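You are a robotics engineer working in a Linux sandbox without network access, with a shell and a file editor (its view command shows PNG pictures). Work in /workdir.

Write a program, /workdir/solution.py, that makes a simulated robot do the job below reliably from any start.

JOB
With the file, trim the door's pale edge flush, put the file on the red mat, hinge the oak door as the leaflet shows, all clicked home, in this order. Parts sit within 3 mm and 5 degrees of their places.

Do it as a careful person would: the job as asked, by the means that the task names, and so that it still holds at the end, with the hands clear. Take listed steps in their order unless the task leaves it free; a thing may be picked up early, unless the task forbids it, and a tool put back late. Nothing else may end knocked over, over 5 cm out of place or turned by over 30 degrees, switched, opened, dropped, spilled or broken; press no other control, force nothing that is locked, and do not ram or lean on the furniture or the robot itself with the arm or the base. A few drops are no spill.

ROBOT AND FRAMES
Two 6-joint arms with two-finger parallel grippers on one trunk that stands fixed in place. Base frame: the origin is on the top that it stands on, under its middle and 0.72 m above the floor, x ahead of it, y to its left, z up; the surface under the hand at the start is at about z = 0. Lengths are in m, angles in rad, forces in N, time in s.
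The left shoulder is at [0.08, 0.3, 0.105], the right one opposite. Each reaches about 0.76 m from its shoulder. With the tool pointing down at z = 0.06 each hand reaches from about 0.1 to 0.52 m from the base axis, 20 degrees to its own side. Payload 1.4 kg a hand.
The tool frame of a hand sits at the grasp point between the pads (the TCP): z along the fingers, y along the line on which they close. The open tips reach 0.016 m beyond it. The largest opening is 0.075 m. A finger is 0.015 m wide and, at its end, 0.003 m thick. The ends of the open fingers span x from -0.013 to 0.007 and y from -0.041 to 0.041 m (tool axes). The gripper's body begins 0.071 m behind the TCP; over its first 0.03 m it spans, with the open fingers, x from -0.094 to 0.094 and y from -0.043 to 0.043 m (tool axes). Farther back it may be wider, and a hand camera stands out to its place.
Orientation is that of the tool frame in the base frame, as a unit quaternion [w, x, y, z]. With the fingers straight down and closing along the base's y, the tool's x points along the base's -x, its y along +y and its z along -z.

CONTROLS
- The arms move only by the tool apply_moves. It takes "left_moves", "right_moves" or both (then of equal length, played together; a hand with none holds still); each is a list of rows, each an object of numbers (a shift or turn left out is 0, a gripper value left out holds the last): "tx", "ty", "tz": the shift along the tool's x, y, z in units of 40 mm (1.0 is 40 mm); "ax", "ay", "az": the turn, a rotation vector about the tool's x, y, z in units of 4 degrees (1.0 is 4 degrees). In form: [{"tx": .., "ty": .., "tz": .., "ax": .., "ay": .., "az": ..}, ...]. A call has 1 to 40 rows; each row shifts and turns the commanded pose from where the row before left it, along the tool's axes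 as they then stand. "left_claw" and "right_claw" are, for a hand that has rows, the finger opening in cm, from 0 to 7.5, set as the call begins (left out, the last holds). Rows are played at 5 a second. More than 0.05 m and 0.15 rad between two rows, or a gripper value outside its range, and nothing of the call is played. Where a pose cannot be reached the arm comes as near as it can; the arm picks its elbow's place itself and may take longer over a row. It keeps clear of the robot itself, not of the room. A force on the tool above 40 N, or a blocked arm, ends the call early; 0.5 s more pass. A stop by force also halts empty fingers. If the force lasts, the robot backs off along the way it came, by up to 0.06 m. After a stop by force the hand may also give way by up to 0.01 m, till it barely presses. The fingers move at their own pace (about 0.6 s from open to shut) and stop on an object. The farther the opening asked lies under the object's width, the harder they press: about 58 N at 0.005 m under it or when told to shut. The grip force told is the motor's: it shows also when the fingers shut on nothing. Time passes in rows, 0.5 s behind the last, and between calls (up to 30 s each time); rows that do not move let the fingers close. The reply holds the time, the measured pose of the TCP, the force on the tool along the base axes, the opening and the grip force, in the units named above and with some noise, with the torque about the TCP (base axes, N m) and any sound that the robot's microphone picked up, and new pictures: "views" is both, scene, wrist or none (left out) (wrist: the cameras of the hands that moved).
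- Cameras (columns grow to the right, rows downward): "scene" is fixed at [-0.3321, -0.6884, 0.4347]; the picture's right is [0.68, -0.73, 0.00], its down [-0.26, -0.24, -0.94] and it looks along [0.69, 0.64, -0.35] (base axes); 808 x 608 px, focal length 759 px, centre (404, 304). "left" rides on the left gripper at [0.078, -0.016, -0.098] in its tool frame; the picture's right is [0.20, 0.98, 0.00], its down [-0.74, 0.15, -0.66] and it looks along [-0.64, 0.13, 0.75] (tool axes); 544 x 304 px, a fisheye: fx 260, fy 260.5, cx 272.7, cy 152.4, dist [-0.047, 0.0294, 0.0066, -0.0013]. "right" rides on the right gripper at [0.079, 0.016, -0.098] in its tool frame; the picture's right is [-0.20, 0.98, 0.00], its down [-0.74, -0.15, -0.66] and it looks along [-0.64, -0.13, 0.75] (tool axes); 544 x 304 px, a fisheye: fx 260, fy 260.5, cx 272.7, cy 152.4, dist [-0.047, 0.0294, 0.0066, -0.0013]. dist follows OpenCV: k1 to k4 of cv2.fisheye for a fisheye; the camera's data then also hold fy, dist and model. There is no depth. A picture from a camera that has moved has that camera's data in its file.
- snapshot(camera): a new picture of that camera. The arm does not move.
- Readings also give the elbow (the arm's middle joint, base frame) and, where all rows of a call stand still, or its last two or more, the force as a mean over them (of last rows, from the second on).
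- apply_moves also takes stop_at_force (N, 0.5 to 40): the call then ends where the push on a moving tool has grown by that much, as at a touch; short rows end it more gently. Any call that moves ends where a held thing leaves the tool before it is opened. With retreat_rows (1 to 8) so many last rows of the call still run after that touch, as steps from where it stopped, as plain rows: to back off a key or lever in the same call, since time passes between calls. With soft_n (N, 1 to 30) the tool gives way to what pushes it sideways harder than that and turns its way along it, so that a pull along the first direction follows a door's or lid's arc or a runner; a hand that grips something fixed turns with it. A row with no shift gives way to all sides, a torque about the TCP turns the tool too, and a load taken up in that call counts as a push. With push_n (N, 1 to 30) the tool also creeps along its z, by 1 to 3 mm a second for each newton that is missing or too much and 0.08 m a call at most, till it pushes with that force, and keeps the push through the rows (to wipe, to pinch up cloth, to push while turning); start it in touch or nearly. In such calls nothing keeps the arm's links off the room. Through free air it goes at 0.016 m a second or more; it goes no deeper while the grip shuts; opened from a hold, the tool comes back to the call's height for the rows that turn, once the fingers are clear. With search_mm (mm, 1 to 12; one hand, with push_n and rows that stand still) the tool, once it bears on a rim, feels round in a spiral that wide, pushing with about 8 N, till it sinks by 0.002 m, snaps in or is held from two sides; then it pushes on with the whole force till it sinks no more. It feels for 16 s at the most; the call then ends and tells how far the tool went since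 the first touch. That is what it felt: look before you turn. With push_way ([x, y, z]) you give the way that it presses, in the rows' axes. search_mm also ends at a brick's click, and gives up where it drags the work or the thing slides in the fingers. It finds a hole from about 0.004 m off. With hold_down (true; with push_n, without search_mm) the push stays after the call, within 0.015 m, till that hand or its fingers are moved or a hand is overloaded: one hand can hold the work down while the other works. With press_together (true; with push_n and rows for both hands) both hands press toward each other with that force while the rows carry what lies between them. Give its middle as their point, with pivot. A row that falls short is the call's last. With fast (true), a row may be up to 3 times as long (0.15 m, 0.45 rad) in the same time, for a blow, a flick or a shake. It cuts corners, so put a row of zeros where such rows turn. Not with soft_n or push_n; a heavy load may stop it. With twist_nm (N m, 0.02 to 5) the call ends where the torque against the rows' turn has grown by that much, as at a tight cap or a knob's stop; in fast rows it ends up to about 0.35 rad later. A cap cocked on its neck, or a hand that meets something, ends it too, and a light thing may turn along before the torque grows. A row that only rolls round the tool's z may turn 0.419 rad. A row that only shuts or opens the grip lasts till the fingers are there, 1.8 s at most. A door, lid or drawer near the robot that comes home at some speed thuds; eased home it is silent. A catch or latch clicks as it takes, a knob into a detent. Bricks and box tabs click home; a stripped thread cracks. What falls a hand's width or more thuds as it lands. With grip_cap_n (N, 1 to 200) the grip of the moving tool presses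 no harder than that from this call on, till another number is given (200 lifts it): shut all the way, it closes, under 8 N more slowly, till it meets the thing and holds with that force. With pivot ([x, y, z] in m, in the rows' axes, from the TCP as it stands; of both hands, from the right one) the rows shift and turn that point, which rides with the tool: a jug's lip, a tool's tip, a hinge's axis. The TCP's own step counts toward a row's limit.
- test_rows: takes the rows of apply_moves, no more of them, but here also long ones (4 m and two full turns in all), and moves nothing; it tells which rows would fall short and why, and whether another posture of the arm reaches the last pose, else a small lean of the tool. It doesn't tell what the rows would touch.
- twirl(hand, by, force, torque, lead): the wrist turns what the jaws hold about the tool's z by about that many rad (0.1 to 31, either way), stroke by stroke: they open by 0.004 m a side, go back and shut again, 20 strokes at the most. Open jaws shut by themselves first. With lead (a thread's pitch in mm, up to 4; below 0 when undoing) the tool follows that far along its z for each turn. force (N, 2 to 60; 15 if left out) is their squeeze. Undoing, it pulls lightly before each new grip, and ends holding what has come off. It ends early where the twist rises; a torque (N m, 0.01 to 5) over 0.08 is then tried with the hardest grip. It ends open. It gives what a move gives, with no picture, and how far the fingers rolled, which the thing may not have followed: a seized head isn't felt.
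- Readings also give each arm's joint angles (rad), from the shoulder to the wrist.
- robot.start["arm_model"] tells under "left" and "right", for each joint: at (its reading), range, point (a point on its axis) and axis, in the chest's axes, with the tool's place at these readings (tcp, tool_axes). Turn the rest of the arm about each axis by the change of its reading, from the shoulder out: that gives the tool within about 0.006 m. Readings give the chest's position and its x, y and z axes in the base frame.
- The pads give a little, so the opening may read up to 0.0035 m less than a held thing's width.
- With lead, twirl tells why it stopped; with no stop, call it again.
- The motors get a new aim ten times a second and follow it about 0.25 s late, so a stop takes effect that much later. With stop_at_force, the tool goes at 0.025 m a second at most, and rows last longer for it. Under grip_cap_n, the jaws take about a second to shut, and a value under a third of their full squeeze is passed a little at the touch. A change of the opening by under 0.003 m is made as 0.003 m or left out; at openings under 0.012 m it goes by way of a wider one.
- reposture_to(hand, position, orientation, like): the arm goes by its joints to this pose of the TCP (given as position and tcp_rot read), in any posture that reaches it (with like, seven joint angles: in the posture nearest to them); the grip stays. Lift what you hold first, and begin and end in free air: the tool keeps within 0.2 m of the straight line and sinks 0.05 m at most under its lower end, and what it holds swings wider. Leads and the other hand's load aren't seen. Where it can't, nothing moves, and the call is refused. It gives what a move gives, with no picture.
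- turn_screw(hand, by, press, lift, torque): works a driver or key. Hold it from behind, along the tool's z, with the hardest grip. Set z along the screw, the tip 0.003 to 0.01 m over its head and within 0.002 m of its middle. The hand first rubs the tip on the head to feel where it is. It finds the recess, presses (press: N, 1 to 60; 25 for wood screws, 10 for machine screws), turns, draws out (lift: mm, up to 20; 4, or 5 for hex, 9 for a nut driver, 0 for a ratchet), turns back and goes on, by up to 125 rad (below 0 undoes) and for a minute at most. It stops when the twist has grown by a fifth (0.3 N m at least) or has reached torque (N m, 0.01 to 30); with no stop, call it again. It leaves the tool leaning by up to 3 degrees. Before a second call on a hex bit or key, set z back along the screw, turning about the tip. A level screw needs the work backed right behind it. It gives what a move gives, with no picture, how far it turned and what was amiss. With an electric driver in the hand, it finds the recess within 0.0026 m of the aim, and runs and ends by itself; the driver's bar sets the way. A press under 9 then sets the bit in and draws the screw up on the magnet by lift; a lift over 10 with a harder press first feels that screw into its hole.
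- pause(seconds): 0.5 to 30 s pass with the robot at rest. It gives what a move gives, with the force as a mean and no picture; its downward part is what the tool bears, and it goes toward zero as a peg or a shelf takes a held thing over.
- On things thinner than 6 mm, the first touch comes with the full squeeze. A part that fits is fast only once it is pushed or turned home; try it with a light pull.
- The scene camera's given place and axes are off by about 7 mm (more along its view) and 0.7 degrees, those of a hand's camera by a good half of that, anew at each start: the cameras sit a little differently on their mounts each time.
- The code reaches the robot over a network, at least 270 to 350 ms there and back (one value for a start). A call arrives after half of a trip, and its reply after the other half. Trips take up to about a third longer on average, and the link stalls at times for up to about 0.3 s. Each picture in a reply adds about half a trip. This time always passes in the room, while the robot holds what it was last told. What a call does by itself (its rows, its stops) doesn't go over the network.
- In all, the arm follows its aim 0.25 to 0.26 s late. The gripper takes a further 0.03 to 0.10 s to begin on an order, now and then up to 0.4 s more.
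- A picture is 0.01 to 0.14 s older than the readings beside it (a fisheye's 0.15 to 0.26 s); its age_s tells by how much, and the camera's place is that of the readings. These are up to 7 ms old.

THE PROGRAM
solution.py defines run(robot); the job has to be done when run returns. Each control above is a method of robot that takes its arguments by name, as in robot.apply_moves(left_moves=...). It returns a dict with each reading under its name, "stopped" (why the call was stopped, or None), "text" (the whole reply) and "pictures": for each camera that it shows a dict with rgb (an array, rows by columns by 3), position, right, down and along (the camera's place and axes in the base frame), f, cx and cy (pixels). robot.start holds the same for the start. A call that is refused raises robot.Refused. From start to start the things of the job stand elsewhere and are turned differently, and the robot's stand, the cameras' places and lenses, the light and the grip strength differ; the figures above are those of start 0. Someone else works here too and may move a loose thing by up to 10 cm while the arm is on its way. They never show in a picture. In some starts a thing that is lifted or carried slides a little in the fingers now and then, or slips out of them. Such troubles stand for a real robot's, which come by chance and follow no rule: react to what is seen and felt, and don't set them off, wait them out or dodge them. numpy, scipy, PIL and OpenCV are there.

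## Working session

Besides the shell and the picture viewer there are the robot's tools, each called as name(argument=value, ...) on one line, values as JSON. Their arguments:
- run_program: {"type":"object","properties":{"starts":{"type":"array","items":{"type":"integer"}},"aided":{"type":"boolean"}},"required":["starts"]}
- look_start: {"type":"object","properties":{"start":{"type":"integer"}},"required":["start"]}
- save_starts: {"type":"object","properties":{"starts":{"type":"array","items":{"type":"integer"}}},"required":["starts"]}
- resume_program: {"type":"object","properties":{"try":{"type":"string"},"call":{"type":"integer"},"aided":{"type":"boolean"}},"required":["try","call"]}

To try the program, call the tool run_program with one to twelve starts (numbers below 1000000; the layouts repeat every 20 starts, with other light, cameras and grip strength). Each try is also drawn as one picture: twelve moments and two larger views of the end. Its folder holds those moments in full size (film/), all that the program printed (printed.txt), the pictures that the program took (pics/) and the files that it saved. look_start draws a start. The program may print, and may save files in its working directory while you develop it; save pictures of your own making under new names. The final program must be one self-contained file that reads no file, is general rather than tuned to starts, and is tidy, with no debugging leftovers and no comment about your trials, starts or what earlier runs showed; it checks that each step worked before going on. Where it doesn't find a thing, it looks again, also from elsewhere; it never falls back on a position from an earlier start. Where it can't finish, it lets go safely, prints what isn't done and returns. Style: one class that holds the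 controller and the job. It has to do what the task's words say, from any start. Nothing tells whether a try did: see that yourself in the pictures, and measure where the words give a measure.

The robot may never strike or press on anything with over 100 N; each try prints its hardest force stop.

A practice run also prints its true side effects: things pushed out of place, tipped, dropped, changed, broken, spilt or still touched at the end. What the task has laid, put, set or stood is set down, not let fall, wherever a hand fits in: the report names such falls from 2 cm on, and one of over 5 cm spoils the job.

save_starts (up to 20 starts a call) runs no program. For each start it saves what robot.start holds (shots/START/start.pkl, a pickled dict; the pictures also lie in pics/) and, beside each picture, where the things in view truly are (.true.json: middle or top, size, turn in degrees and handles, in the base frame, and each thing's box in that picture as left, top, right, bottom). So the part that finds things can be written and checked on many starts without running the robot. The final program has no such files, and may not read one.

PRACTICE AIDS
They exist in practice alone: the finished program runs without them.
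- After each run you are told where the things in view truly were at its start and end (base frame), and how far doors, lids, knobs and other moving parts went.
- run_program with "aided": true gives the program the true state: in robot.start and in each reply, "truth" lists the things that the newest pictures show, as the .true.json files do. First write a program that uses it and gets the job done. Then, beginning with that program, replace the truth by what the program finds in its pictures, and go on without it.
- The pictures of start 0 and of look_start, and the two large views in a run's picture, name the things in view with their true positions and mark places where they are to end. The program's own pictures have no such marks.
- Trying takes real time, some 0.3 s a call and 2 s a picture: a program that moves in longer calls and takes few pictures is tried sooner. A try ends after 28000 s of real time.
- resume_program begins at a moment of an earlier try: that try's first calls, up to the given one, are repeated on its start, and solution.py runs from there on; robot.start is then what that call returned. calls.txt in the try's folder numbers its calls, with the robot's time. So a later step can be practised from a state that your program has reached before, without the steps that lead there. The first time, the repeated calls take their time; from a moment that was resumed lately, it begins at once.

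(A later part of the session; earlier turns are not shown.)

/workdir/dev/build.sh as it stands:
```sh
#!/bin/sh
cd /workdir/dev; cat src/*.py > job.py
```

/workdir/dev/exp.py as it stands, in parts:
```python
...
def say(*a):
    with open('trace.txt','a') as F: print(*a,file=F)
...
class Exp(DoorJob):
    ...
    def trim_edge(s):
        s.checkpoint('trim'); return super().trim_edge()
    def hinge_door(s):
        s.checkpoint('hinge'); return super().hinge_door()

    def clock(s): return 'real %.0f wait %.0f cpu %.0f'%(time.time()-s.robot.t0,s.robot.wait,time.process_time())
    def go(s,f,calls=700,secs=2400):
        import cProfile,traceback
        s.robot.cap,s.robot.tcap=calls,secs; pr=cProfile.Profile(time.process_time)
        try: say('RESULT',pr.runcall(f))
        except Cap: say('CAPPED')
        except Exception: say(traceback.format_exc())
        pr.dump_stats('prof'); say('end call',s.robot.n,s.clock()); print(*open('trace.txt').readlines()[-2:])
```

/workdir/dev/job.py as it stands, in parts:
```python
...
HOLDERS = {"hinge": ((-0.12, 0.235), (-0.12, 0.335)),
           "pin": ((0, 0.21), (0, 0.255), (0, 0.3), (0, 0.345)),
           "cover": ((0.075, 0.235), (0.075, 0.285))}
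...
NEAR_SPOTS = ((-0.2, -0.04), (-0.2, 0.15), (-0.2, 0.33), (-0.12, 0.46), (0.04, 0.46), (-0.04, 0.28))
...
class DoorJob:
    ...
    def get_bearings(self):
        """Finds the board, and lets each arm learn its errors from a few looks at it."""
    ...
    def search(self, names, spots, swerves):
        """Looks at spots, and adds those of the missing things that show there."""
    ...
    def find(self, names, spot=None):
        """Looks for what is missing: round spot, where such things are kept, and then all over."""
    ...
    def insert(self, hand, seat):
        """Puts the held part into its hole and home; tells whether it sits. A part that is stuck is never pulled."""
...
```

```bash
cd /workdir/dev; cat src/70_handling.py src/80_job.py
```

```text
    # ------------------------------------------------------------------ choosing grips

    def grip_costs(self, hand, shape, frames, room, most=3):
        """The cost of each grip (up to a cost of its own of most) on each pose of a part, and the twin which gives it."""
        frames, grips = frames[:, None] @ shape.twins, shape.grips
        closing, along = (frames[..., 2, :3] @ grips.frames[:, :3, axis].T for axis in (1, 2))
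        level = np.abs(closing) < np.r_[0.45, [0.1] * (len(frames) - 1)][:, None, None]
        state, twin, grip = np.nonzero((along < -0.62) & level & (grips.costs <= most))
        costs = np.full(along.shape, np.inf)
        costs[state, twin, grip] = self.pose_costs(hand, frames[state, twin] @ grips.frames[grip],
                                                   grips.widths[grip] + FINGER_ROOM, room)
        costs += 3 * np.abs(closing)
        return costs.min(1), costs.argmin(1)

    def resting_poses(self, part):
        """Poses in which a part can be left for a new grip, and what each one costs."""
        shape, frames, costs = part.shape, [], []
        spots = [(CUP_X, CUP_Y), (CUP_X, -CUP_Y)] if shape.name == "hinge" else RESTING_SPOTS
        for x, y in spots if shape.name != "file" else ():
            if self.is_free(np.array([x, y, height_under(self.floor, np.array([x, y])) + 0.01]), 0.025, part):
                for rest, cost in zip(shape.rests, shape.rest_costs):
                    yaws = np.arange(0.0, 360 / (len(shape.twins) if abs(rest[2, 2]) > 0.99 else 1), 15)
                    frames += list(dropped(shape, pose((x, y, 0), turn_about(EZ, yaws) @ rest), self.floor))
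                    costs += [cost] * len(yaws)
        return frames, costs

    def plan(self, part, seat, resting, most=3, without=None):
        """The next stage of a part's cheapest way to seat: by which hand and grip, from which twin, to where."""
        shape, room = part.shape, self.room(without or part)
        frames, extra = self.resting_poses(part) if resting else ([], [])
        frames, extra = np.array([part.pose, seat] + frames), np.array([np.inf, 0] + extra)
        costs, twins = map(np.array, zip(*(self.grip_costs(hand, shape, frames, room, most) for hand in HANDS)))
        left = np.where(extra == 0, 0, np.inf)
        for _ in range(4):
            onward = costs + (left + extra)[:, None]
            whole = costs + onward.min(1, keepdims=True) + shape.grips.costs
            left = np.where(extra == 0, 0, whole.min((0, 2)))
        side, grip = np.unravel_index(whole[:, 0].argmin(), whole[:, 0].shape)
        state = onward[side, :, grip].argmin()
        return Record(cost=left[0], hand=HANDS[side], grip=grip, twin=shape.twins[twins[side, 0, grip]],
                      target=frames[state] @ shape.twins[twins[side, state, grip]], final=state == 1)

    def best_plan(self, part, seat):
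        """A plan without a new grip on the way if that is easy, and with awkward grips only if nothing else does."""
        for resting, most, easy in ((False, 3, 4), (True, 3, 10), (True, 9, np.inf)):
            plan = self.plan(part, seat, resting, most)
            if plan.cost < easy:
                break
        return plan

    # ------------------------------------------------------------------ taking and leaving things

    def pick(self, hand, part, grip):
        """Takes a thing by that grip and lifts it; tells whether it is in the hand."""
        shape, arm = part.shape, self.arms[hand]
        frame, width = shape.grips.frames[grip], shape.grips.widths[grip]
        opening, tool = width + (0.025 if shape.name == "file" else FINGER_ROOM), part.pose @ frame
        if not self.travel(hand, backed_off(tool, 0.03), claw=opening, picture=True):
            self.shunned.append((hand, tool))
            return False
        freedom = np.array([1, 1, 0, 0, 0, len(shape.twins) < 3])
        found, share = self.fit_again(shape, self.look(hand), part.pose, freedom, 0.006 if shape.name == "file" else 0.0025)
        self.note("hover", part, found, share)
        part.sharp = False
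        if share > 0.08:
            part.pose = found if len(shape.twins) < 3 else pose(found[:3, 3], part.pose[:3, :3])
        elif not part.trusted:
            part.trusted = True
            return False
        part.trusted = False
        tool = part.pose @ frame
        if self.move(hand, backed_off(tool, 0.012), backed_off(tool, 0.001), step=0.012, rest=1):
            self.settle(hand, tool, 0.0007, 3)
            self.send(hand, [], 1, rest=5, claw=0)
            part.width, part.grip = width, inverse(frame)
            slip = twist_between(part.grip, inverse(self.tool(hand)) @ part.pose)
            arm.held, part.in_hand = part, nudged(part.grip, slip * IN_FINGERS)
            part.taken, arm.side = part.in_hand, None
            self.note("shut", part, hand, tool)
            if self.holds(hand) and self.opening(hand) < width + 0.002:
                self.move(hand, shifted(self.tool(hand), 0.022 * EZ), step=0.01, rest=1)
                return self.holds(hand)
        self.shunned.append((hand, tool))
        self.let_go(hand, opening)
        return False

    def holds(self, hand):
        part = self.arms[hand].held
        return part is not None and self.opening(hand) > part.width - 0.0055

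    def held_pose(self, hand):
        return self.tool(hand) @ self.arms[hand].held.in_hand

    def let_go(self, hand, opening):
        """Eases the hand, opens it and takes it up and away."""
        arm = self.arms[hand]
        if self.holds(hand):
            arm.held.pose = self.held_pose(hand)
        if arm.held is not None:
            arm.held.in_hand, arm.held = None, None
        self.press(hand, TIP, self.tool(hand), np.zeros(3), rest=2)
        self.send(hand, [], 1, rest=5, claw=opening)
        tool = self.tool(hand)
        self.move(hand, backed_off(tool, 0.012), backed_off(tool, 0.03), step=0.008)

    def check_grip(self, hand):
        """Looks where the hand is, and how a hinge or the file sits in it; the fingers hide smaller parts."""
        part, view = self.arms[hand].held, self.look(hand)
        close = Record(**dict(vars(view), frame=self.mount(hand)))
        if part.shape.name in ("file", "hinge"):
            part.creep, found, share = best_turn(part.shape, close, PINCH, EY, part.taken, np.arange(-30, 30.1, 1))
            if part.shape.name == "hinge":
                found, share = self.fit_again(part.shape, close, found, IN_FINGERS, 0.002, ())
            self.note("in hand", part, found, share)
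            part.in_hand = found if share > 0.06 or part.shape.name == "file" else part.in_hand
        return view

    def hover(self, hand, frame):
        """Brings the held thing to frame, checked by a look; returns the last view, or None if it cannot."""
        part, view = self.arms[hand].held, None
        for go in (self.travel, self.move, self.move):
            options = dict(picture=True) if go == self.travel else dict(picture=True, rest=2)
            if not go(hand, frame @ inverse(part.in_hand), **options) or not self.holds(hand):
                return None
            view = self.check_grip(hand)
            miss = twist_between(frame, self.held_pose(hand))
            if length(miss[:3]) < 0.006 and length(miss[3:]) < 0.07:
                break
        return view

    def bear(self, hand, frame, forces, **options):
        """Presses with the held thing's lowest point, which is meant to be as in frame."""
        part = self.arms[hand].held
        lowest = part.in_hand[:3, 3] + part.in_hand[:3, 2] * part.shape.corners[:, 2].min() * (frame[2, 2] > 0.9)
        return self.press(hand, lowest, frame @ inverse(part.in_hand), forces, **options) and self.holds(hand)

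    def put_down(self, hand, frame):
        """Sets the held thing down on level ground; tells whether it got there."""
        part = self.arms[hand].held
        if self.hover(hand, shifted(frame, 0.012 * EZ)) is None:
            return False
        if not self.move(hand, shifted(frame, 0.001 * EZ) @ inverse(part.in_hand), step=0.005):
            return False
        self.bear(hand, frame, np.outer((2.5, 4), -EZ), rest=2)
        self.let_go(hand, part.width + FINGER_ROOM + 0.004)
        return True

    # ------------------------------------------------------------------ putting parts into their holes

    def shake(self, hand, frame, way, rows, swing, sweep):
        """Rubs the held part over frame, quickly along way and slowly across it, and looks where it then is.

        Returns how far the arm's readings put it off frame.
        """
        k = np.arange(rows + 1)
        quick = swing * (-1) ** (k // 2) * np.clip(np.minimum((k - 1) / 4, (rows - k) / 5), 0, 1)
        slow, down = sweep * np.sin(2 * np.pi * k / rows), np.interp(k, (rows - 6, rows), (4.5, 7))
        self.bear(hand, frame, np.c_[quick, slow, down] @ np.array([way, np.cross(EZ, way), -EZ]), rest=1, picture=True)
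        drift = self.held_pose(hand)[:3, 3] - frame[:3, 3]
        self.check_grip(hand)
        self.note("shake", hand, frame, drift)
        return drift

    def seek_hole(self, hand, mouth, way):
        """Feels for the hole with the held part, whose pose at the hole's mouth is given; tells whether it sank in."""
        part, lead = self.arms[hand].held, np.zeros(3)
        if not self.move(hand, shifted(mouth, -0.001 * EZ) @ inverse(part.in_hand), step=0.006):
            return False
        for rows, swing, sweep in ((12, 1.8, 0), (34, 2.2, 0.9), (34, 2.6, 1.3)):
            drift = self.shake(hand, shifted(mouth, lead), way, rows, swing, sweep) + lead
            miss = self.held_pose(hand)[:3, 3] - mouth[:3, 3]
            sunk = miss[2] < -SUNK[part.shape.name]
            if not self.holds(hand) or length(miss[:2]) > (0.0045 if sunk else 0.009):
                return False
            if sunk:
                return True
            lead = lead - 0.6 * np.clip(drift, -0.003, 0.003) * (1, 1, 0)
        return False

    def push_home(self, hand, spot, tool):
        """Pushes down ever harder with that spot of the tool; tells whether something clicked."""
        clicks = self.clicks
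        for forces in ((9, 12, 15, 18), (20, 22), (24, 26)):
            if self.clicks > clicks or not self.press(hand, spot, tool, np.outer(forces, -EZ), rest=3):
                break
            self.note("push", hand, tool, forces[-1])
        return self.clicks > clicks

    def work_home(self, hand, seat, way):
        """Shakes the held part down its hole and pushes it home; tells whether it sits."""
        part = self.arms[hand].held
        for swing in (1.2, 1.7):
            level = 0 if part.shape.name == "hinge" else max(self.held_pose(hand)[2, 3] - seat[2, 3], 0)
            self.shake(hand, shifted(seat, level * EZ), way, 20, swing, swing)
            spot = self.held_pose(hand)[:3, 3]
            if not self.holds(hand):
                return False
            if part.shape.name == "hinge":
                if length(spot - seat[:3, 3]) < 0.004 and self.held_pose(hand)[2, 2] > np.cos(np.radians(5)):
                    return True
            elif self.push_home(hand, part.in_hand[:3, 3], pose(spot, seat[:3, :3]) @ inverse(part.in_hand)):
                return True
        return False

    def tap_home(self, part, seat):
        """Pushes with shut fingertips on a part that stands in its hole; tells whether it clicked."""
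        plan = self.plan(Record(**dict(vars(part), pose=seat)), seat, False, without=part)
        rotation = (plan.target @ part.shape.grips.frames[plan.grip])[:3, :3]
        tip = TIP - 0.0045 * (1 + np.clip(10 * rotation[2, 0], -1, 1)) * EX
        tool = pose(seat[:3, 3] + (part.shape.corners[:, 2].max() + 0.004) * EZ, rotation) @ pose(-tip)
        if not np.isfinite(plan.cost) or not self.travel(plan.hand, shifted(tool, 0.016 * EZ), claw=0, picture=True):
            return False
        self.look(plan.hand)
        self.settle(plan.hand, shifted(tool, 0.007 * EZ), 0.001, 2)
        clicked = self.move(plan.hand, tool, step=0.004) and self.push_home(plan.hand, tip, tool)
        self.press(plan.hand, tip, tool, np.outer((8, 0), -EZ), rest=1)
        self.move(plan.hand, shifted(tool, 0.025 * EZ), step=0.01)
        return clicked

    def withdraw(self, hand):
        k = np.arange(11)
        frames = shifted(self.held_pose(hand), np.outer(k, 0.0015 * EZ))
        part, forces = self.arms[hand].held, np.c_[0.7 * (-1) ** k, 0.7 * (-1) ** (k // 2), 2 + 0 * k] * (k < 8)[:, None]
        self.press(hand, part.in_hand[:3, 3], frames @ inverse(part.in_hand), forces)

    def insert(self, hand, seat):
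        """Puts the held part into its hole and home; tells whether it sits. A part that is stuck is never pulled."""
        part = self.arms[hand].held
        name, depth = part.shape.name, -part.shape.corners[:, 2].min()
        cup = np.array([CUP_X, np.sign(seat[1, 3]) * CUP_Y, seat[2, 3]])
        way = EX if name == "hinge" else unit(seat[:3, 3] - cup)
        for attempt in range(3):
            mouth = shifted(seat, np.r_[self.random.normal(size=2) * 0.0006 * attempt, depth])
            view = self.hover(hand, shifted(mouth, 0.009 * EZ))
            yaw = self.hinge_yaw(view, cup[1]) if view and name == "pin" else 0.0
            if view is None or yaw is None:
                return False
            mouth = shifted(mouth, (turn_about(EZ, yaw) - np.eye(3)) @ (seat[:3, 3] - cup))
            if self.seek_hole(hand, mouth, way):
                home = self.work_home(hand, seat, way)
                if self.holds(hand) and (home or name != "hinge"):
                    self.let_go(hand, part.width + FINGER_ROOM)
                    home = home or self.tap_home(part, seat)
                    part.pose = seat if home else part.pose
                    return home
            if not self.holds(hand):
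                return False
            self.withdraw(hand)
        return False

    def hinge_yaw(self, view, y):
        """How far the hinge in the cup at y is turned (degrees); None if it has to be seated anew."""
        cup = np.array([CUP_X, y, DOOR_TOP])
        hinge = min(self.known("hinge"), key=lambda hinge: length(hinge.pose[:3, 3] - cup))
        if any(pin.seated and length(pin.pose[:3, 3] - cup) < 0.04 for pin in self.known("pin")):
            return 0.0
        yaw, hinge.pose, share = best_turn(hinge.shape, view, cup, EZ, pose(cup), np.arange(-70, 70.1, 0.5))
        self.note("yaw", y, yaw, share)
        hinge.seated = abs(yaw) < 12 and share > 0.05
        return yaw if hinge.seated else None
    # ------------------------------------------------------------------ the job

    def put_aside(self, hand):
        """Leaves what the hand holds on the nearest free place; looks for it if it has slipped out."""
        part, spot = self.arms[hand].held, self.tool(hand)[:3, 3]
        if part is None:
            return
        frames = np.array([part.pose] + self.resting_poses(part)[0])
        costs = self.pose_costs(hand, frames @ inverse(part.in_hand), part.width + FINGER_ROOM, self.room())
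        costs += 10 * length(frames[:, :3, 3] - spot) + 2 * length(twist_between(self.held_pose(hand), frames)[:, 3:])
        for frame in frames[np.argsort(costs)[:3]]:
            if self.holds(hand) and self.leave(hand, frame):
                return
        spot = self.tool(hand)[:3, 3]
        self.let_go(hand, 0.06)
        self.find_again(part, spot)

    def leave(self, hand, frame):
        in_cup = self.arms[hand].held.shape.name == "hinge" and frame[2, 3] > DOOR_TOP - 0.003
        return self.insert(hand, frame) if in_cup else self.put_down(hand, frame)

    def advance(self, part, seat):
        """Takes a loose thing one stage on its way to seat, and leaves the hand empty; tells whether it is there."""
        if not part.sharp and not self.examine(part):
            self.find_again(part, part.pose[:3, 3])
            return False
        plan = self.best_plan(part, seat)
        self.note("plan", part, plan)
        if not np.isfinite(plan.cost):
            part.sharp = False
            return False
        part.pose = part.pose @ plan.twin
        done = self.pick(plan.hand, part, plan.grip)
        if done and plan.final and part.shape.name != "file":
            part.seated = done = self.insert(plan.hand, plan.target)
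        elif done:
            done = self.leave(plan.hand, plan.target)
        self.put_aside(plan.hand)
        return done and plan.final

    def hinge_door(self):
        """Fits hinges, pins and covers in the leaflet's order; returns what is not done."""
        seats = [Record(name=name, pose=pose(np.add((CUP_X, y, DOOR_TOP), offset)), part=None, tries=0)
                 for name, offsets in SEATS.items() for y in (-CUP_Y, CUP_Y) for offset in offsets]
        while True:
            empty = [seat for seat in seats if not any(
                part.seated and length(part.pose[:3, 3] - seat.pose[:3, 3]) < 0.005 for part in self.known(seat.name))]
            if not empty:
                return None
            seat = min((seat for seat in empty if seat.name == empty[0].name), key=lambda seat: seat.tries // 8)
            if all(part.seated for part in self.known(seat.name)):
                self.find([seat.name])
            loose = [part for part in self.known(seat.name) if not part.seated]
            if not loose or seat.tries >= 16:
                return f"not every {seat.name} is fitted, and the steps after that are left"
            if not any(part is seat.part for part in loose):
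                seat.part = min(loose, key=lambda part: self.plan(part, seat.pose, False).cost)
            seat.tries += 1
            self.advance(seat.part, seat.pose)

    def proud_places(self):
        """Where along the door's edge the pale band still stands over the top, or could not be seen."""
        ys = np.arange(-0.144, 0.145, 0.002)
        ridges, distances = np.ones(len(ys)), np.full(len(ys), 0.26)
        for y, swerve in ((-0.1, 10), (0, 20), (0.1, 25), (-0.12, -10), (0.12, -10), (-0.05, 30), (0.05, -20)):
            if (distances[np.abs(ys - y) < 0.05] >= 0.26).any():
                for view in self.views_of(np.array([EDGE_X, y, DOOR_TOP]), (swerve,), 0.18, True):
                    ridge, seen = ridge_heights(view, ys)
                    distance = length(np.stack(np.broadcast_arrays(EDGE_X, ys, DOOR_TOP), 1) - view.frame[:3, 3])
                    nearer = seen & (distance < distances)
                    ridges[nearer], distances[nearer] = ridge[nearer], distance[nearer]
        self.note("ridges", ridges)
        return ys[np.convolve(ridges > 0.13, np.ones(9), "same") >= 7]

    def stroke_costs(self, in_hand, ends, room):
        """For strokes between the ends at each of several yaws: their cost, and the file's poses at the ends."""
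        yaws, ys = combinations(np.arange(-47.5, 76, 5), ends)
        frames = filing_pose(ys, yaws)
        costs = self.pose_costs("right", frames @ inverse(in_hand), 0.025, room) + np.abs(yaws - 50) / 80
        handle = self.shapes["file"].outline[self.shapes["file"].outline[:, 0] < FILE_GRIP - 0.02]
        costs[gap_under(room[2], apply(frames, handle)) < 0.002] = np.inf
        return costs.reshape(-1, len(ends)).sum(1), frames.reshape(-1, len(ends), 4, 4)

    def filing_grip(self, file, stretches):
        """The grip, from the handle's side, that suits both the file as it lies and the strokes; None if none does."""
        grips, room = file.shape.grips, self.room(file)
        costs = self.grip_costs("right", file.shape, file.pose[None], room)[0][0]
        usable = np.flatnonzero(np.isfinite(costs) & (grips.frames[:, 0, 0] < 0) & (grips.frames[:, 0, 2] > 0.25))
        totals = [costs[grip] + sum(min(self.stroke_costs(inverse(grips.frames[grip]), ends, room)[0].min(), 50)
                                    for ends in stretches) + 30 * abs(grips.frames[grip, 0, 2] - 0.42) for grip in usable]
        return usable[np.argmin(totals)] if totals else None

    def file_stretch(self, ends):
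        """Draws the held file to and fro over a stretch of the edge; tells whether the grip was still fit for it."""
        file = self.arms["right"].held
        costs, frames = self.stroke_costs(file.in_hand, ends, self.room())
        first, last = frames[costs.argmin()]
        self.note("stretch", ends, heading(first), costs.min())
        if not np.isfinite(costs.min()) or self.hover("right", shifted(first, 0.015 * EZ)) is None:
            return self.holds("right")
        if abs(file.creep) > 8:
            return False
        shares = np.tile((0, 1 / 3, 2 / 3, 1, 1, 1, 2 / 3, 1 / 3, 0, 0), 3)
        forces = np.outer(np.tile((1, 1, 1, 1, 0.7, -1, -1, -1, -1, -0.7), 3), 3 * EY) - 6.5 * EZ
        stroke, contact = last[:3, 3] - first[:3, 3], apply(file.in_hand, filing_contact(heading(first)))
        tools, sound = shifted(first @ inverse(file.in_hand), np.outer(shares, stroke)), True
        self.move("right", tools[0], step=0.008)
        for _ in range(round(0.3 / length(stroke))):
            sound = self.press("right", contact, tools, forces) and self.holds("right")
            miss = self.held_pose("right")[:3, 3] - first[:3, 3]
            self.note("stroked", first)
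            if not sound or miss[2] < -0.006:
                self.shunned.append(("right", tools[0]))
                sound = False
                break
            tools = shifted(tools, -0.5 * miss[0] * EX)
        if self.holds("right"):
            self.move("right", shifted(self.tool("right"), 0.012 * EZ), step=0.01)
        return sound

    def trim_edge(self):
        """Files the edge flush and leaves the file on the mat; returns what is not done."""
        bounds = np.linspace(-DOOR_HALF[1], DOOR_HALF[1], 7)
        stretches = [(first - 0.005, last + 0.005) for first, last in zip(bounds, bounds[1:])]
        rest, todo = laid_file(self.shapes["file"], (0, MAT_Y, 0), 30.0, self.floor), stretches
        for _ in range(20):
            self.find(["file"])
            if self.missing("file"):
                return "the file was not found"
            file = self.known("file")[0]
            if not file.sharp and not self.examine(file):
                self.find_again(file, file.pose[:3, 3])
                continue
            on_mat = (np.abs(twist_between(rest, file.pose)) < (0.02, 0.02, 0.004, 0.2, 0.05, 0.2)).all()
            if on_mat and not todo:
                return None
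            grip = self.filing_grip(file, todo) if todo else None
            if grip is None:
                self.advance(file, rest)
                continue
            if self.pick("right", file, grip):
                while todo and self.file_stretch(todo[0]):
                    todo = todo[1:]
            if self.holds("right"):
                self.put_down("right", rest)
            self.put_aside("right")
            if not todo:
                places = self.proud_places()
                todo = [ends for ends in stretches if ((places > ends[0] + 0.004) & (places < ends[1] - 0.004)).any()]
        return "the edge is not flush all along" if todo else "the file is not on the mat"

    def do_job(self):
        """Returns what is not done, or None."""
        if not self.get_bearings():
            return "the job board was not found"
        self.search(list(HOLDERS), NEAR_SPOTS, (0,))
        trouble = self.trim_edge()
        if trouble:
            return trouble + ", so the door is not hinged"
        self.find(list(HOLDERS))
        return self.hinge_door()

    def run(self):
        try:
            trouble = self.do_job()
        except self.robot.Refused as refusal:
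            trouble = f"the robot refused a move ({refusal})"
        for hand in sorted(HANDS, key=lambda hand: self.arms[hand].parked):
            self.put_aside(hand)
            if self.arms[hand].sighted:
                self.park(hand)
        print(f"Not done: {trouble}." if trouble else "The edge is flush, the file is on the mat and the door is hinged.")


def run(robot):
    DoorJob(robot).run()
```

```bash
cd /workdir/dev; cat util.py; cat src/60_parts.py; cat lay.py; cat t55.py
```

```text
import pickle, cv2, numpy as np
from job import *
np.set_printoptions(linewidth=200,suppress=True,precision=2)
def save(f,im): cv2.imwrite('/workdir/pics/'+f,np.ascontiguousarray(im[...,::-1] if im.ndim==3 else im))
def grid(ims,cols):
    h=max(i.shape[0] for i in ims); w=max(i.shape[1] for i in ims); r=(len(ims)+cols-1)//cols
    M=np.zeros((h*r,w*cols,3),np.uint8)
    for k,i in enumerate(ims): M[k//cols*h:k//cols*h+i.shape[0],k%cols*w:k%cols*w+i.shape[1]]=i if i.ndim==3 else i[...,None]
    return M
def load(f): return pickle.load(open(f,'rb'))
def start(s): return load(f'/workdir/shots/{s}/start.pkl')
def true_board(s):
    import json
    return np.array([t for t in json.load(open(f'/workdir/shots/{s%20}/pics/000_scene.true.json'))['things'] if 'board' in t['name']][0]['centre'][:2]+[0])
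def big(view,scale=1,gamma=1):
    return cv2.resize((255*(view.rgb/255.)**gamma).astype(np.uint8),None,fx=scale,fy=scale,interpolation=cv2.INTER_CUBIC)
def dots(im,view,P,scale=1,col=(0,255,0),r=1):
    for u in (project(view,P)+.5)*scale-.5:
        if abs(u).max()<1e4: cv2.circle(im,tuple(np.round(u*8).astype(int).tolist()),int(r*8),col,-1,cv2.LINE_AA,3)
    return im
def lines(im,view,Ls,scale=1,col=(0,255,0)):
    for L in Ls:
        uv=(project(view,L)+0.5)*scale-0.5
        cv2.polylines(im,[np.round(np.clip(uv,-5000,5000)*8).astype(np.int32)],False,col,1,cv2.LINE_AA,3)
    return im
def outline(im,mask,scale=1,col=(0,255,255)):
    m=cv2.resize(mask.astype(np.uint8),None,fx=scale,fy=scale,interpolation=cv2.INTER_NEAREST)
    cv2.drawContours(im,cv2.findContours(m,cv2.RETR_LIST,cv2.CHAIN_APPROX_NONE)[0],-1,col,1); return im
def offline(s):
    j=DoorJob(Record(start=start(s))); j.board=pose(true_board(s)); return j
def calls(d):
    out=[]
    with open(d+'/log.pkl','rb') as F:
        while True:
            try: out.append(pickle.load(F))
            except EOFError: return out
    # ------------------------------------------------------------------ finding things

    def table_grid(self, height):
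        """Points 2 mm apart, at that height over table, board and door."""
        grid = plane_grid(np.arange(-0.4, 0.22, 0.002), np.arange(-0.6, 0.7, 0.002), 0.0)
        grid[..., 2] = cv2.morphologyEx(height_under(self.floor, grid), cv2.MORPH_CLOSE, np.ones((23, 23))) + height
        return grid

    def fit_near(self, shape, views, spot, spread, hints=()):
        """The best pose of a part near spot in the views, and the share of its edges that they confirm."""
        windows = [make_window(view, spot, shape.radius + 1.5 * spread + 0.004) for view in views]
        count, fits = int(2000 + spread ** 2 * 1e7), []
        starts = [rest_guesses(shape, rest, spot, spread, count, self.floor, self.random) for rest in shape.rests]
        for frames in starts + [hint[None] for hint in hints]:
            fits.append(fit_shape(shape, windows, frames, lambda tried: rest_cost(shape, tried, self.floor), self.random))
        frame, score = max(fits, key=lambda fit: fit[1])
        return levelled(shape, frame), score / len(windows) / shape.table[..., 6].sum(-1).mean()

    def fit_again(self, shape, view, frame, freedom, spread, boxes=(BOARD_BOX, DOOR_BOX)):
        """Like fit_near, for one view of a part that can have moved only a little, in the ways that freedom allows."""
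        window = make_window(view, apply(frame, shape.middle), shape.radius + 3 * spread, boxes)
        scale, middle = np.repeat([1, 1 / (shape.radius + 0.006)], 3) * spread, frame @ pose(shape.middle)
        whole = max(edge_match(shape, window, frame[None], 2)[1][0], 0.3 * shape.table[..., 6].sum(-1).mean())

        def cost(tried):
            off = length(twist_between(middle, tried @ pose(shape.middle)) / scale)
            return 0.06 * whole * np.sqrt(off ** 2 + 0.03)

        twists = self.random.normal(size=(1500, 6)) * scale * freedom * self.random.random((1500, 1)) * 1.5
        best, _ = fit_shape(shape, [window], nudged(middle, twists) @ pose(-shape.middle), cost, self.random, freedom)
        return best, fit_score(shape, [window], best[None], 2)[0] / whole

    def fit_file(self, views):
        """The file's pose, by its black handle and grey blade, and how well they show."""
        grid = self.table_grid(0.008)
        marks = sum(file_marks(view, grid) for view in views)
        marks = cv2.GaussianBlur((marks[..., :2] - 0.35 * marks[..., 2:]) / np.maximum(marks[..., 2:], 1), (0, 0), 2.5)
        along = np.arange(-0.182, 0.16, 0.008)
        wanted = np.c_[np.select([along < -0.086, along < -0.06], [1, -2], -0.1), 0.6 * (along > -0.07)]
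        handles = grid[::2, ::2][widened(marks[..., 0], 15)[::2, ::2] > 0.1]
        if not len(handles):
            return None, 0
        tried = np.c_[handles[self.random.integers(len(handles), size=32000), :2], self.random.uniform(0, 2 * np.pi, 32000)]
        for scatter in (0.012, 0.006, 0.003, 0.0015, 0.0007):
            ways = np.c_[np.cos(tried[:, 2]), np.sin(tried[:, 2])]
            points = tried[:, None, :2] + (along[:, None] + 0.135) * ways[:, None]
            scores = (sample(marks, (points - grid[0, 0, :2])[..., ::-1] / 0.002) * wanted).sum((1, 2))
            best = tried[np.argsort(-scores)[:40]]
            tried = np.repeat(best, 200, 0) + self.random.normal(size=(8000, 3)) * scatter * (1, 1, 6)
        x, y, yaw = best[0]
        spot = (x + 0.127 * np.cos(yaw), y + 0.127 * np.sin(yaw), 0)
        return laid_file(self.shapes["file"], spot, np.degrees(yaw), self.floor), scores.max() / wanted.clip(0).sum() / 0.65

    def known(self, name):
        return [part for part in self.parts if part.shape.name == name]

    def missing(self, name):
        return len(self.known(name)) < (1 if name == "file" else len(HOLDERS[name]))

    def forget(self, part):
        self.parts = [other for other in self.parts if other is not part]

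    def is_free(self, spot, margin, without=None):
        """Whether spot lies clear of the known things, the robot's own feet and the leaflets."""
        taken = any(length(apply(part.pose, points) - spot).min() < margin for part in self.parts if part is not without
                    for points in [part.shape.middle] + [solid.points for solid in part.shape.solids])
        on_plate = any((np.abs(spot - self.foot(hand))[:2] < (0.045, 0.108)).all() for hand in HANDS)
        return not (taken or on_plate or spot[0] > 0.17 or apply(self.board, spot)[0] < 0.06)

    def candidates(self, shape, views):
        """Poses in which the views may show such a part, the likeliest first."""
        if shape.name == "file":
            frame, share = self.fit_file(views)
            return [frame] if share > 0.18 else []
        grid, spread = self.table_grid(0.012), 0.028 if shape.name == "hinge" else 0.011
        patches = [patch for view in views for patch in blobs(view, grid, 1 if shape.name == "pin" else -1)]
        homes = [pose((*middle, BOARD_TOP)) for middle in HOLDERS[shape.name]]
        spots = [(apply(frame, shape.middle), 0.002, [frame]) for frame in homes]
        for _, spot in sorted(patches, key=lambda patch: -patch[0]):
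            if all(length(spot - other) > spread for other, _, hints in spots if not hints) and self.is_free(spot, 0.011):
                spots.append((spot, spread, []))
        fits = []
        for spot, reach, hints in spots[:16]:
            shown = [in_sight(view, ring(spot + 0.006 * EZ, 0.014, 8)[0]).mean() for view in views]
            near = sorted((length(view.frame[:3, 3] - spot) / shown[i], i) for i, view in enumerate(views) if shown[i] > 0.3)
            near = [views[i] for distance, i in near[:3] if distance < 1.35 * near[0][0]]
            if near and not any(length(apply(frame, shape.middle) - spot) < shape.radius for share, frame in fits if share > 0.2):
                frame, share = self.fit_near(shape, near, spot, reach, hints)
                if share > 0 and not hints:
                    frame, share = self.fit_near(shape, near, apply(frame, shape.middle), 0.008, [frame])
                fits.append((share, frame))
        return [frame for share, frame in sorted(fits, key=lambda fit: -fit[0]) if share > 0.09]

    def examine(self, part):
        """Settles a loose thing's pose by close views from two sides; tells whether it is there."""
        shape, spot = part.shape, apply(part.pose, part.shape.middle)
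        if shape.name == "file":
            views = self.views_of(apply(part.pose, -0.09 * EX), (-20, 20), 0.27)
            frame, share = self.fit_file(views) if views else (None, 0)
        else:
            views = self.views_of(spot, (-45, 45), 0.18)
            frame, share = self.fit_near(shape, views, spot, 0.008, [part.pose]) if views else (None, 0)
        self.note("examine", part, frame, share)
        part.sharp = share > (0.14 if shape.name == "pin" else 0.2) and (shape.name == "file" or self.is_free(apply(frame, shape.middle), 0.005, part))
        if part.sharp:
            part.trusted &= length(apply(frame, shape.middle) - spot) < 0.004
            part.pose = frame
        return part.sharp

    def search(self, names, spots, swerves):
        """Looks at spots, and adds those of the missing things that show there."""
        if not any(map(self.missing, names)):
            return
        spots = [np.r_[spot[:2], height_under(self.floor, np.array(spot)) + 0.01] for spot in spots]
        views = [view for spot in spots for view in self.views_of(spot, swerves, 0.25)]
        for name in filter(self.missing, names if views else ()):
            shape, tried = self.shapes[name], []
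            for frame in self.candidates(shape, views):
                spot = apply(frame, shape.middle)
                if self.missing(name) and self.is_free(spot, 0.006) and all(length(spot - other) > 0.008 for other in tried):
                    part = Record(shape=shape, pose=frame, sharp=False, trusted=False, seated=False, in_hand=None)
                    self.parts.append(part)
                    tried.append(spot)
                    if not self.examine(part):
                        self.forget(part)

    def find(self, names, spot=None):
        """Looks for what is missing: round spot, where such things are kept, and then all over."""
        if spot is not None:
            self.search(names, [spot], (-50, 0, 50))
        self.search(names, [(-0.05, MAT_Y)] if names == ["file"] else NEAR_SPOTS, (0,))
        for swerve in (35, -35):
            self.search(names, NEAR_SPOTS[::-1], (swerve,))
            self.search(names, FAR_SPOTS, (-swerve / 2,))

    def find_again(self, part, spot):
        self.forget(part)
        self.find([part.shape.name], spot)

    def note(self, *a):
        pass

from exp import *
import json
def truth_parts(s):
    seen={}
    for f in glob.glob(f'/workdir/shots/{s}/pics/*.true.json'):
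        for t in json.load(open(f))['things']:
            if t['name'].split()[-1] in('hinge','pin','cover'): seen[tuple(t['centre'])]=t
    b=true_board(s); out=[(t['name'].split()[-1],np.array(c)-b,t['tilt'],t['yaw']) for c,t in seen.items()]
    if s==4: out.append(('pin',np.array([-.233,.223,.006]),91,-90))
    if s==15: out.append(('pin',np.array([0,.3,.017]),0,0))
    return out
def make(s,flip=1):
    j=offline(s); j.parts=[]
    for n,c,t,y in truth_parts(s):
        sh=j.shapes[n]
        R=turn_about(EZ,y+90.)@turn_about(EY,float(t)) if n=='hinge' else turn_about(EZ,float(y)+(90 if n=='cover' else 0))@turn_about(EX,float(t*flip))
        F=pose(c-R@sh.middle,R)
        if t>10 or c[2]<.015: F=dropped(sh,F,j.floor) if n!='hinge' else F
        for k,P,G in load('/workdir/dev/loose.pkl').get(s,[]):
            if k==n and length(P-c)<.005 and length(apply(G,sh.middle)-c)<.005 and flip==1: F=G
        if s==17 and n=='cover' and c[0]<-.17: F=dropped(sh,pose(c-turn_about(EZ,-90.*flip)@turn_about(EX,41.)@sh.middle,turn_about(EZ,-90.*flip)@turn_about(EX,41.)),j.floor)
        j.parts.append(Record(shape=sh,pose=F,sharp=True,seated=False,trusted=False,in_hand=None,loose=min(length(F[:2,3]-m) for m in HOLDERS[n])>.004))
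    return j
def seats(): return [Record(name=name, pose=pose(np.add((CUP_X, y, DOOR_TOP), offset))) for name, offsets in SEATS.items() for y in (-CUP_Y, CUP_Y) for offset in offsets]
def show(j,part,seat,quiet=False):
    out=[]
    for k in range(4):
        p=j.best_plan(part,seat); G=part.shape.grips.frames[p.grip]
        out.append(' '.join(map(str,('c%.1f'%p.cost,p.hand[0],'g%.0f/%.1f'%(part.shape.grips.widths[p.grip]*1e3,part.shape.grips.costs[p.grip]),tp(part.pose@p.twin@G),'->',ps(p.target),tp(p.target@G)))))
        if not np.isfinite(p.cost): return out,False
        part.pose=p.target
        if p.final: break
    return out,True
if __name__=='__main__':
  import sys
  for s in map(int,sys.argv[2:]):
    j=make(s,int(sys.argv[1])); print('==',s)
    for seat in seats():
        part=min([p for p in j.known(seat.name) if not p.seated],key=lambda p:j.plan(p,seat.pose,False).cost); was=ps(part.pose)
        out,ok=show(j,part,seat.pose); part.seated=True; part.pose=seat.pose
        if part.loose or not ok or len(out)>1: print('  ',seat.name,was,' | '.join(out) if not ok or part.loose else len(out))
from lay import *
for s in (4,5,10):
    j=make(s); part=[p for p in j.known('pin') if tilt(p.pose)>80 and p.pose[0,3]<-.18][0]; sh=part.shape; room=j.room(part)
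    print(s,mm(apply(j.board,part.pose[:3,3])))
    for hand in HANDS:
        T=(part.pose@sh.twins)[:,None]@sh.grips.frames; kind=np.broadcast_to(np.arange(T.shape[1])//90,T.shape[:2]).ravel(); T=T.reshape(-1,4,4)
        ok=(T[:,2,2]<-.5)&(abs(T[:,2,1])<.6); T=T[ok]; kind=kind[ok]; w=np.array([.013,.013,.022,.022])[kind]+FINGER_ROOM
        q=j.solve(hand,T); sl=j.slack(hand,q); fr=j.elbow_room(hand,q,w)
        P=j.gripper_points(T,w)-np.outer(j.gripper.margins,EZ); g=gap_under(room[0],P)
        score=np.minimum(np.minimum((sl-.05)/10,fr),g*3)
        for k in range(4):
            i=np.argmax(np.where(kind==k,score,-9)); print('  ',hand,k,tp(T[i]),'slack %.2f'%sl[i],'free',mm(fr[i]),'gap',mm(g[i]))
```

```bash
cd /workdir; cat > solution.py <<'E'
import sys, os; sys.path.insert(0,'/workdir/dev')
from exp import *
def run(robot):
    j=Exp(robot)
    def hinge():
        j.get_bearings(); j.search(list(HOLDERS), NEAR_SPOTS, (0,)); j.find(list(HOLDERS)); say('found',j.clock())
        return j.hinge_door()
    def trim():
        j.get_bearings(); return j.trim_edge()
    j.go(trim if j.num>=140 else hinge,700,2600)
E
cp solution.py dev/split.py; sh dev/build.sh
```

```text
(no output)
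```

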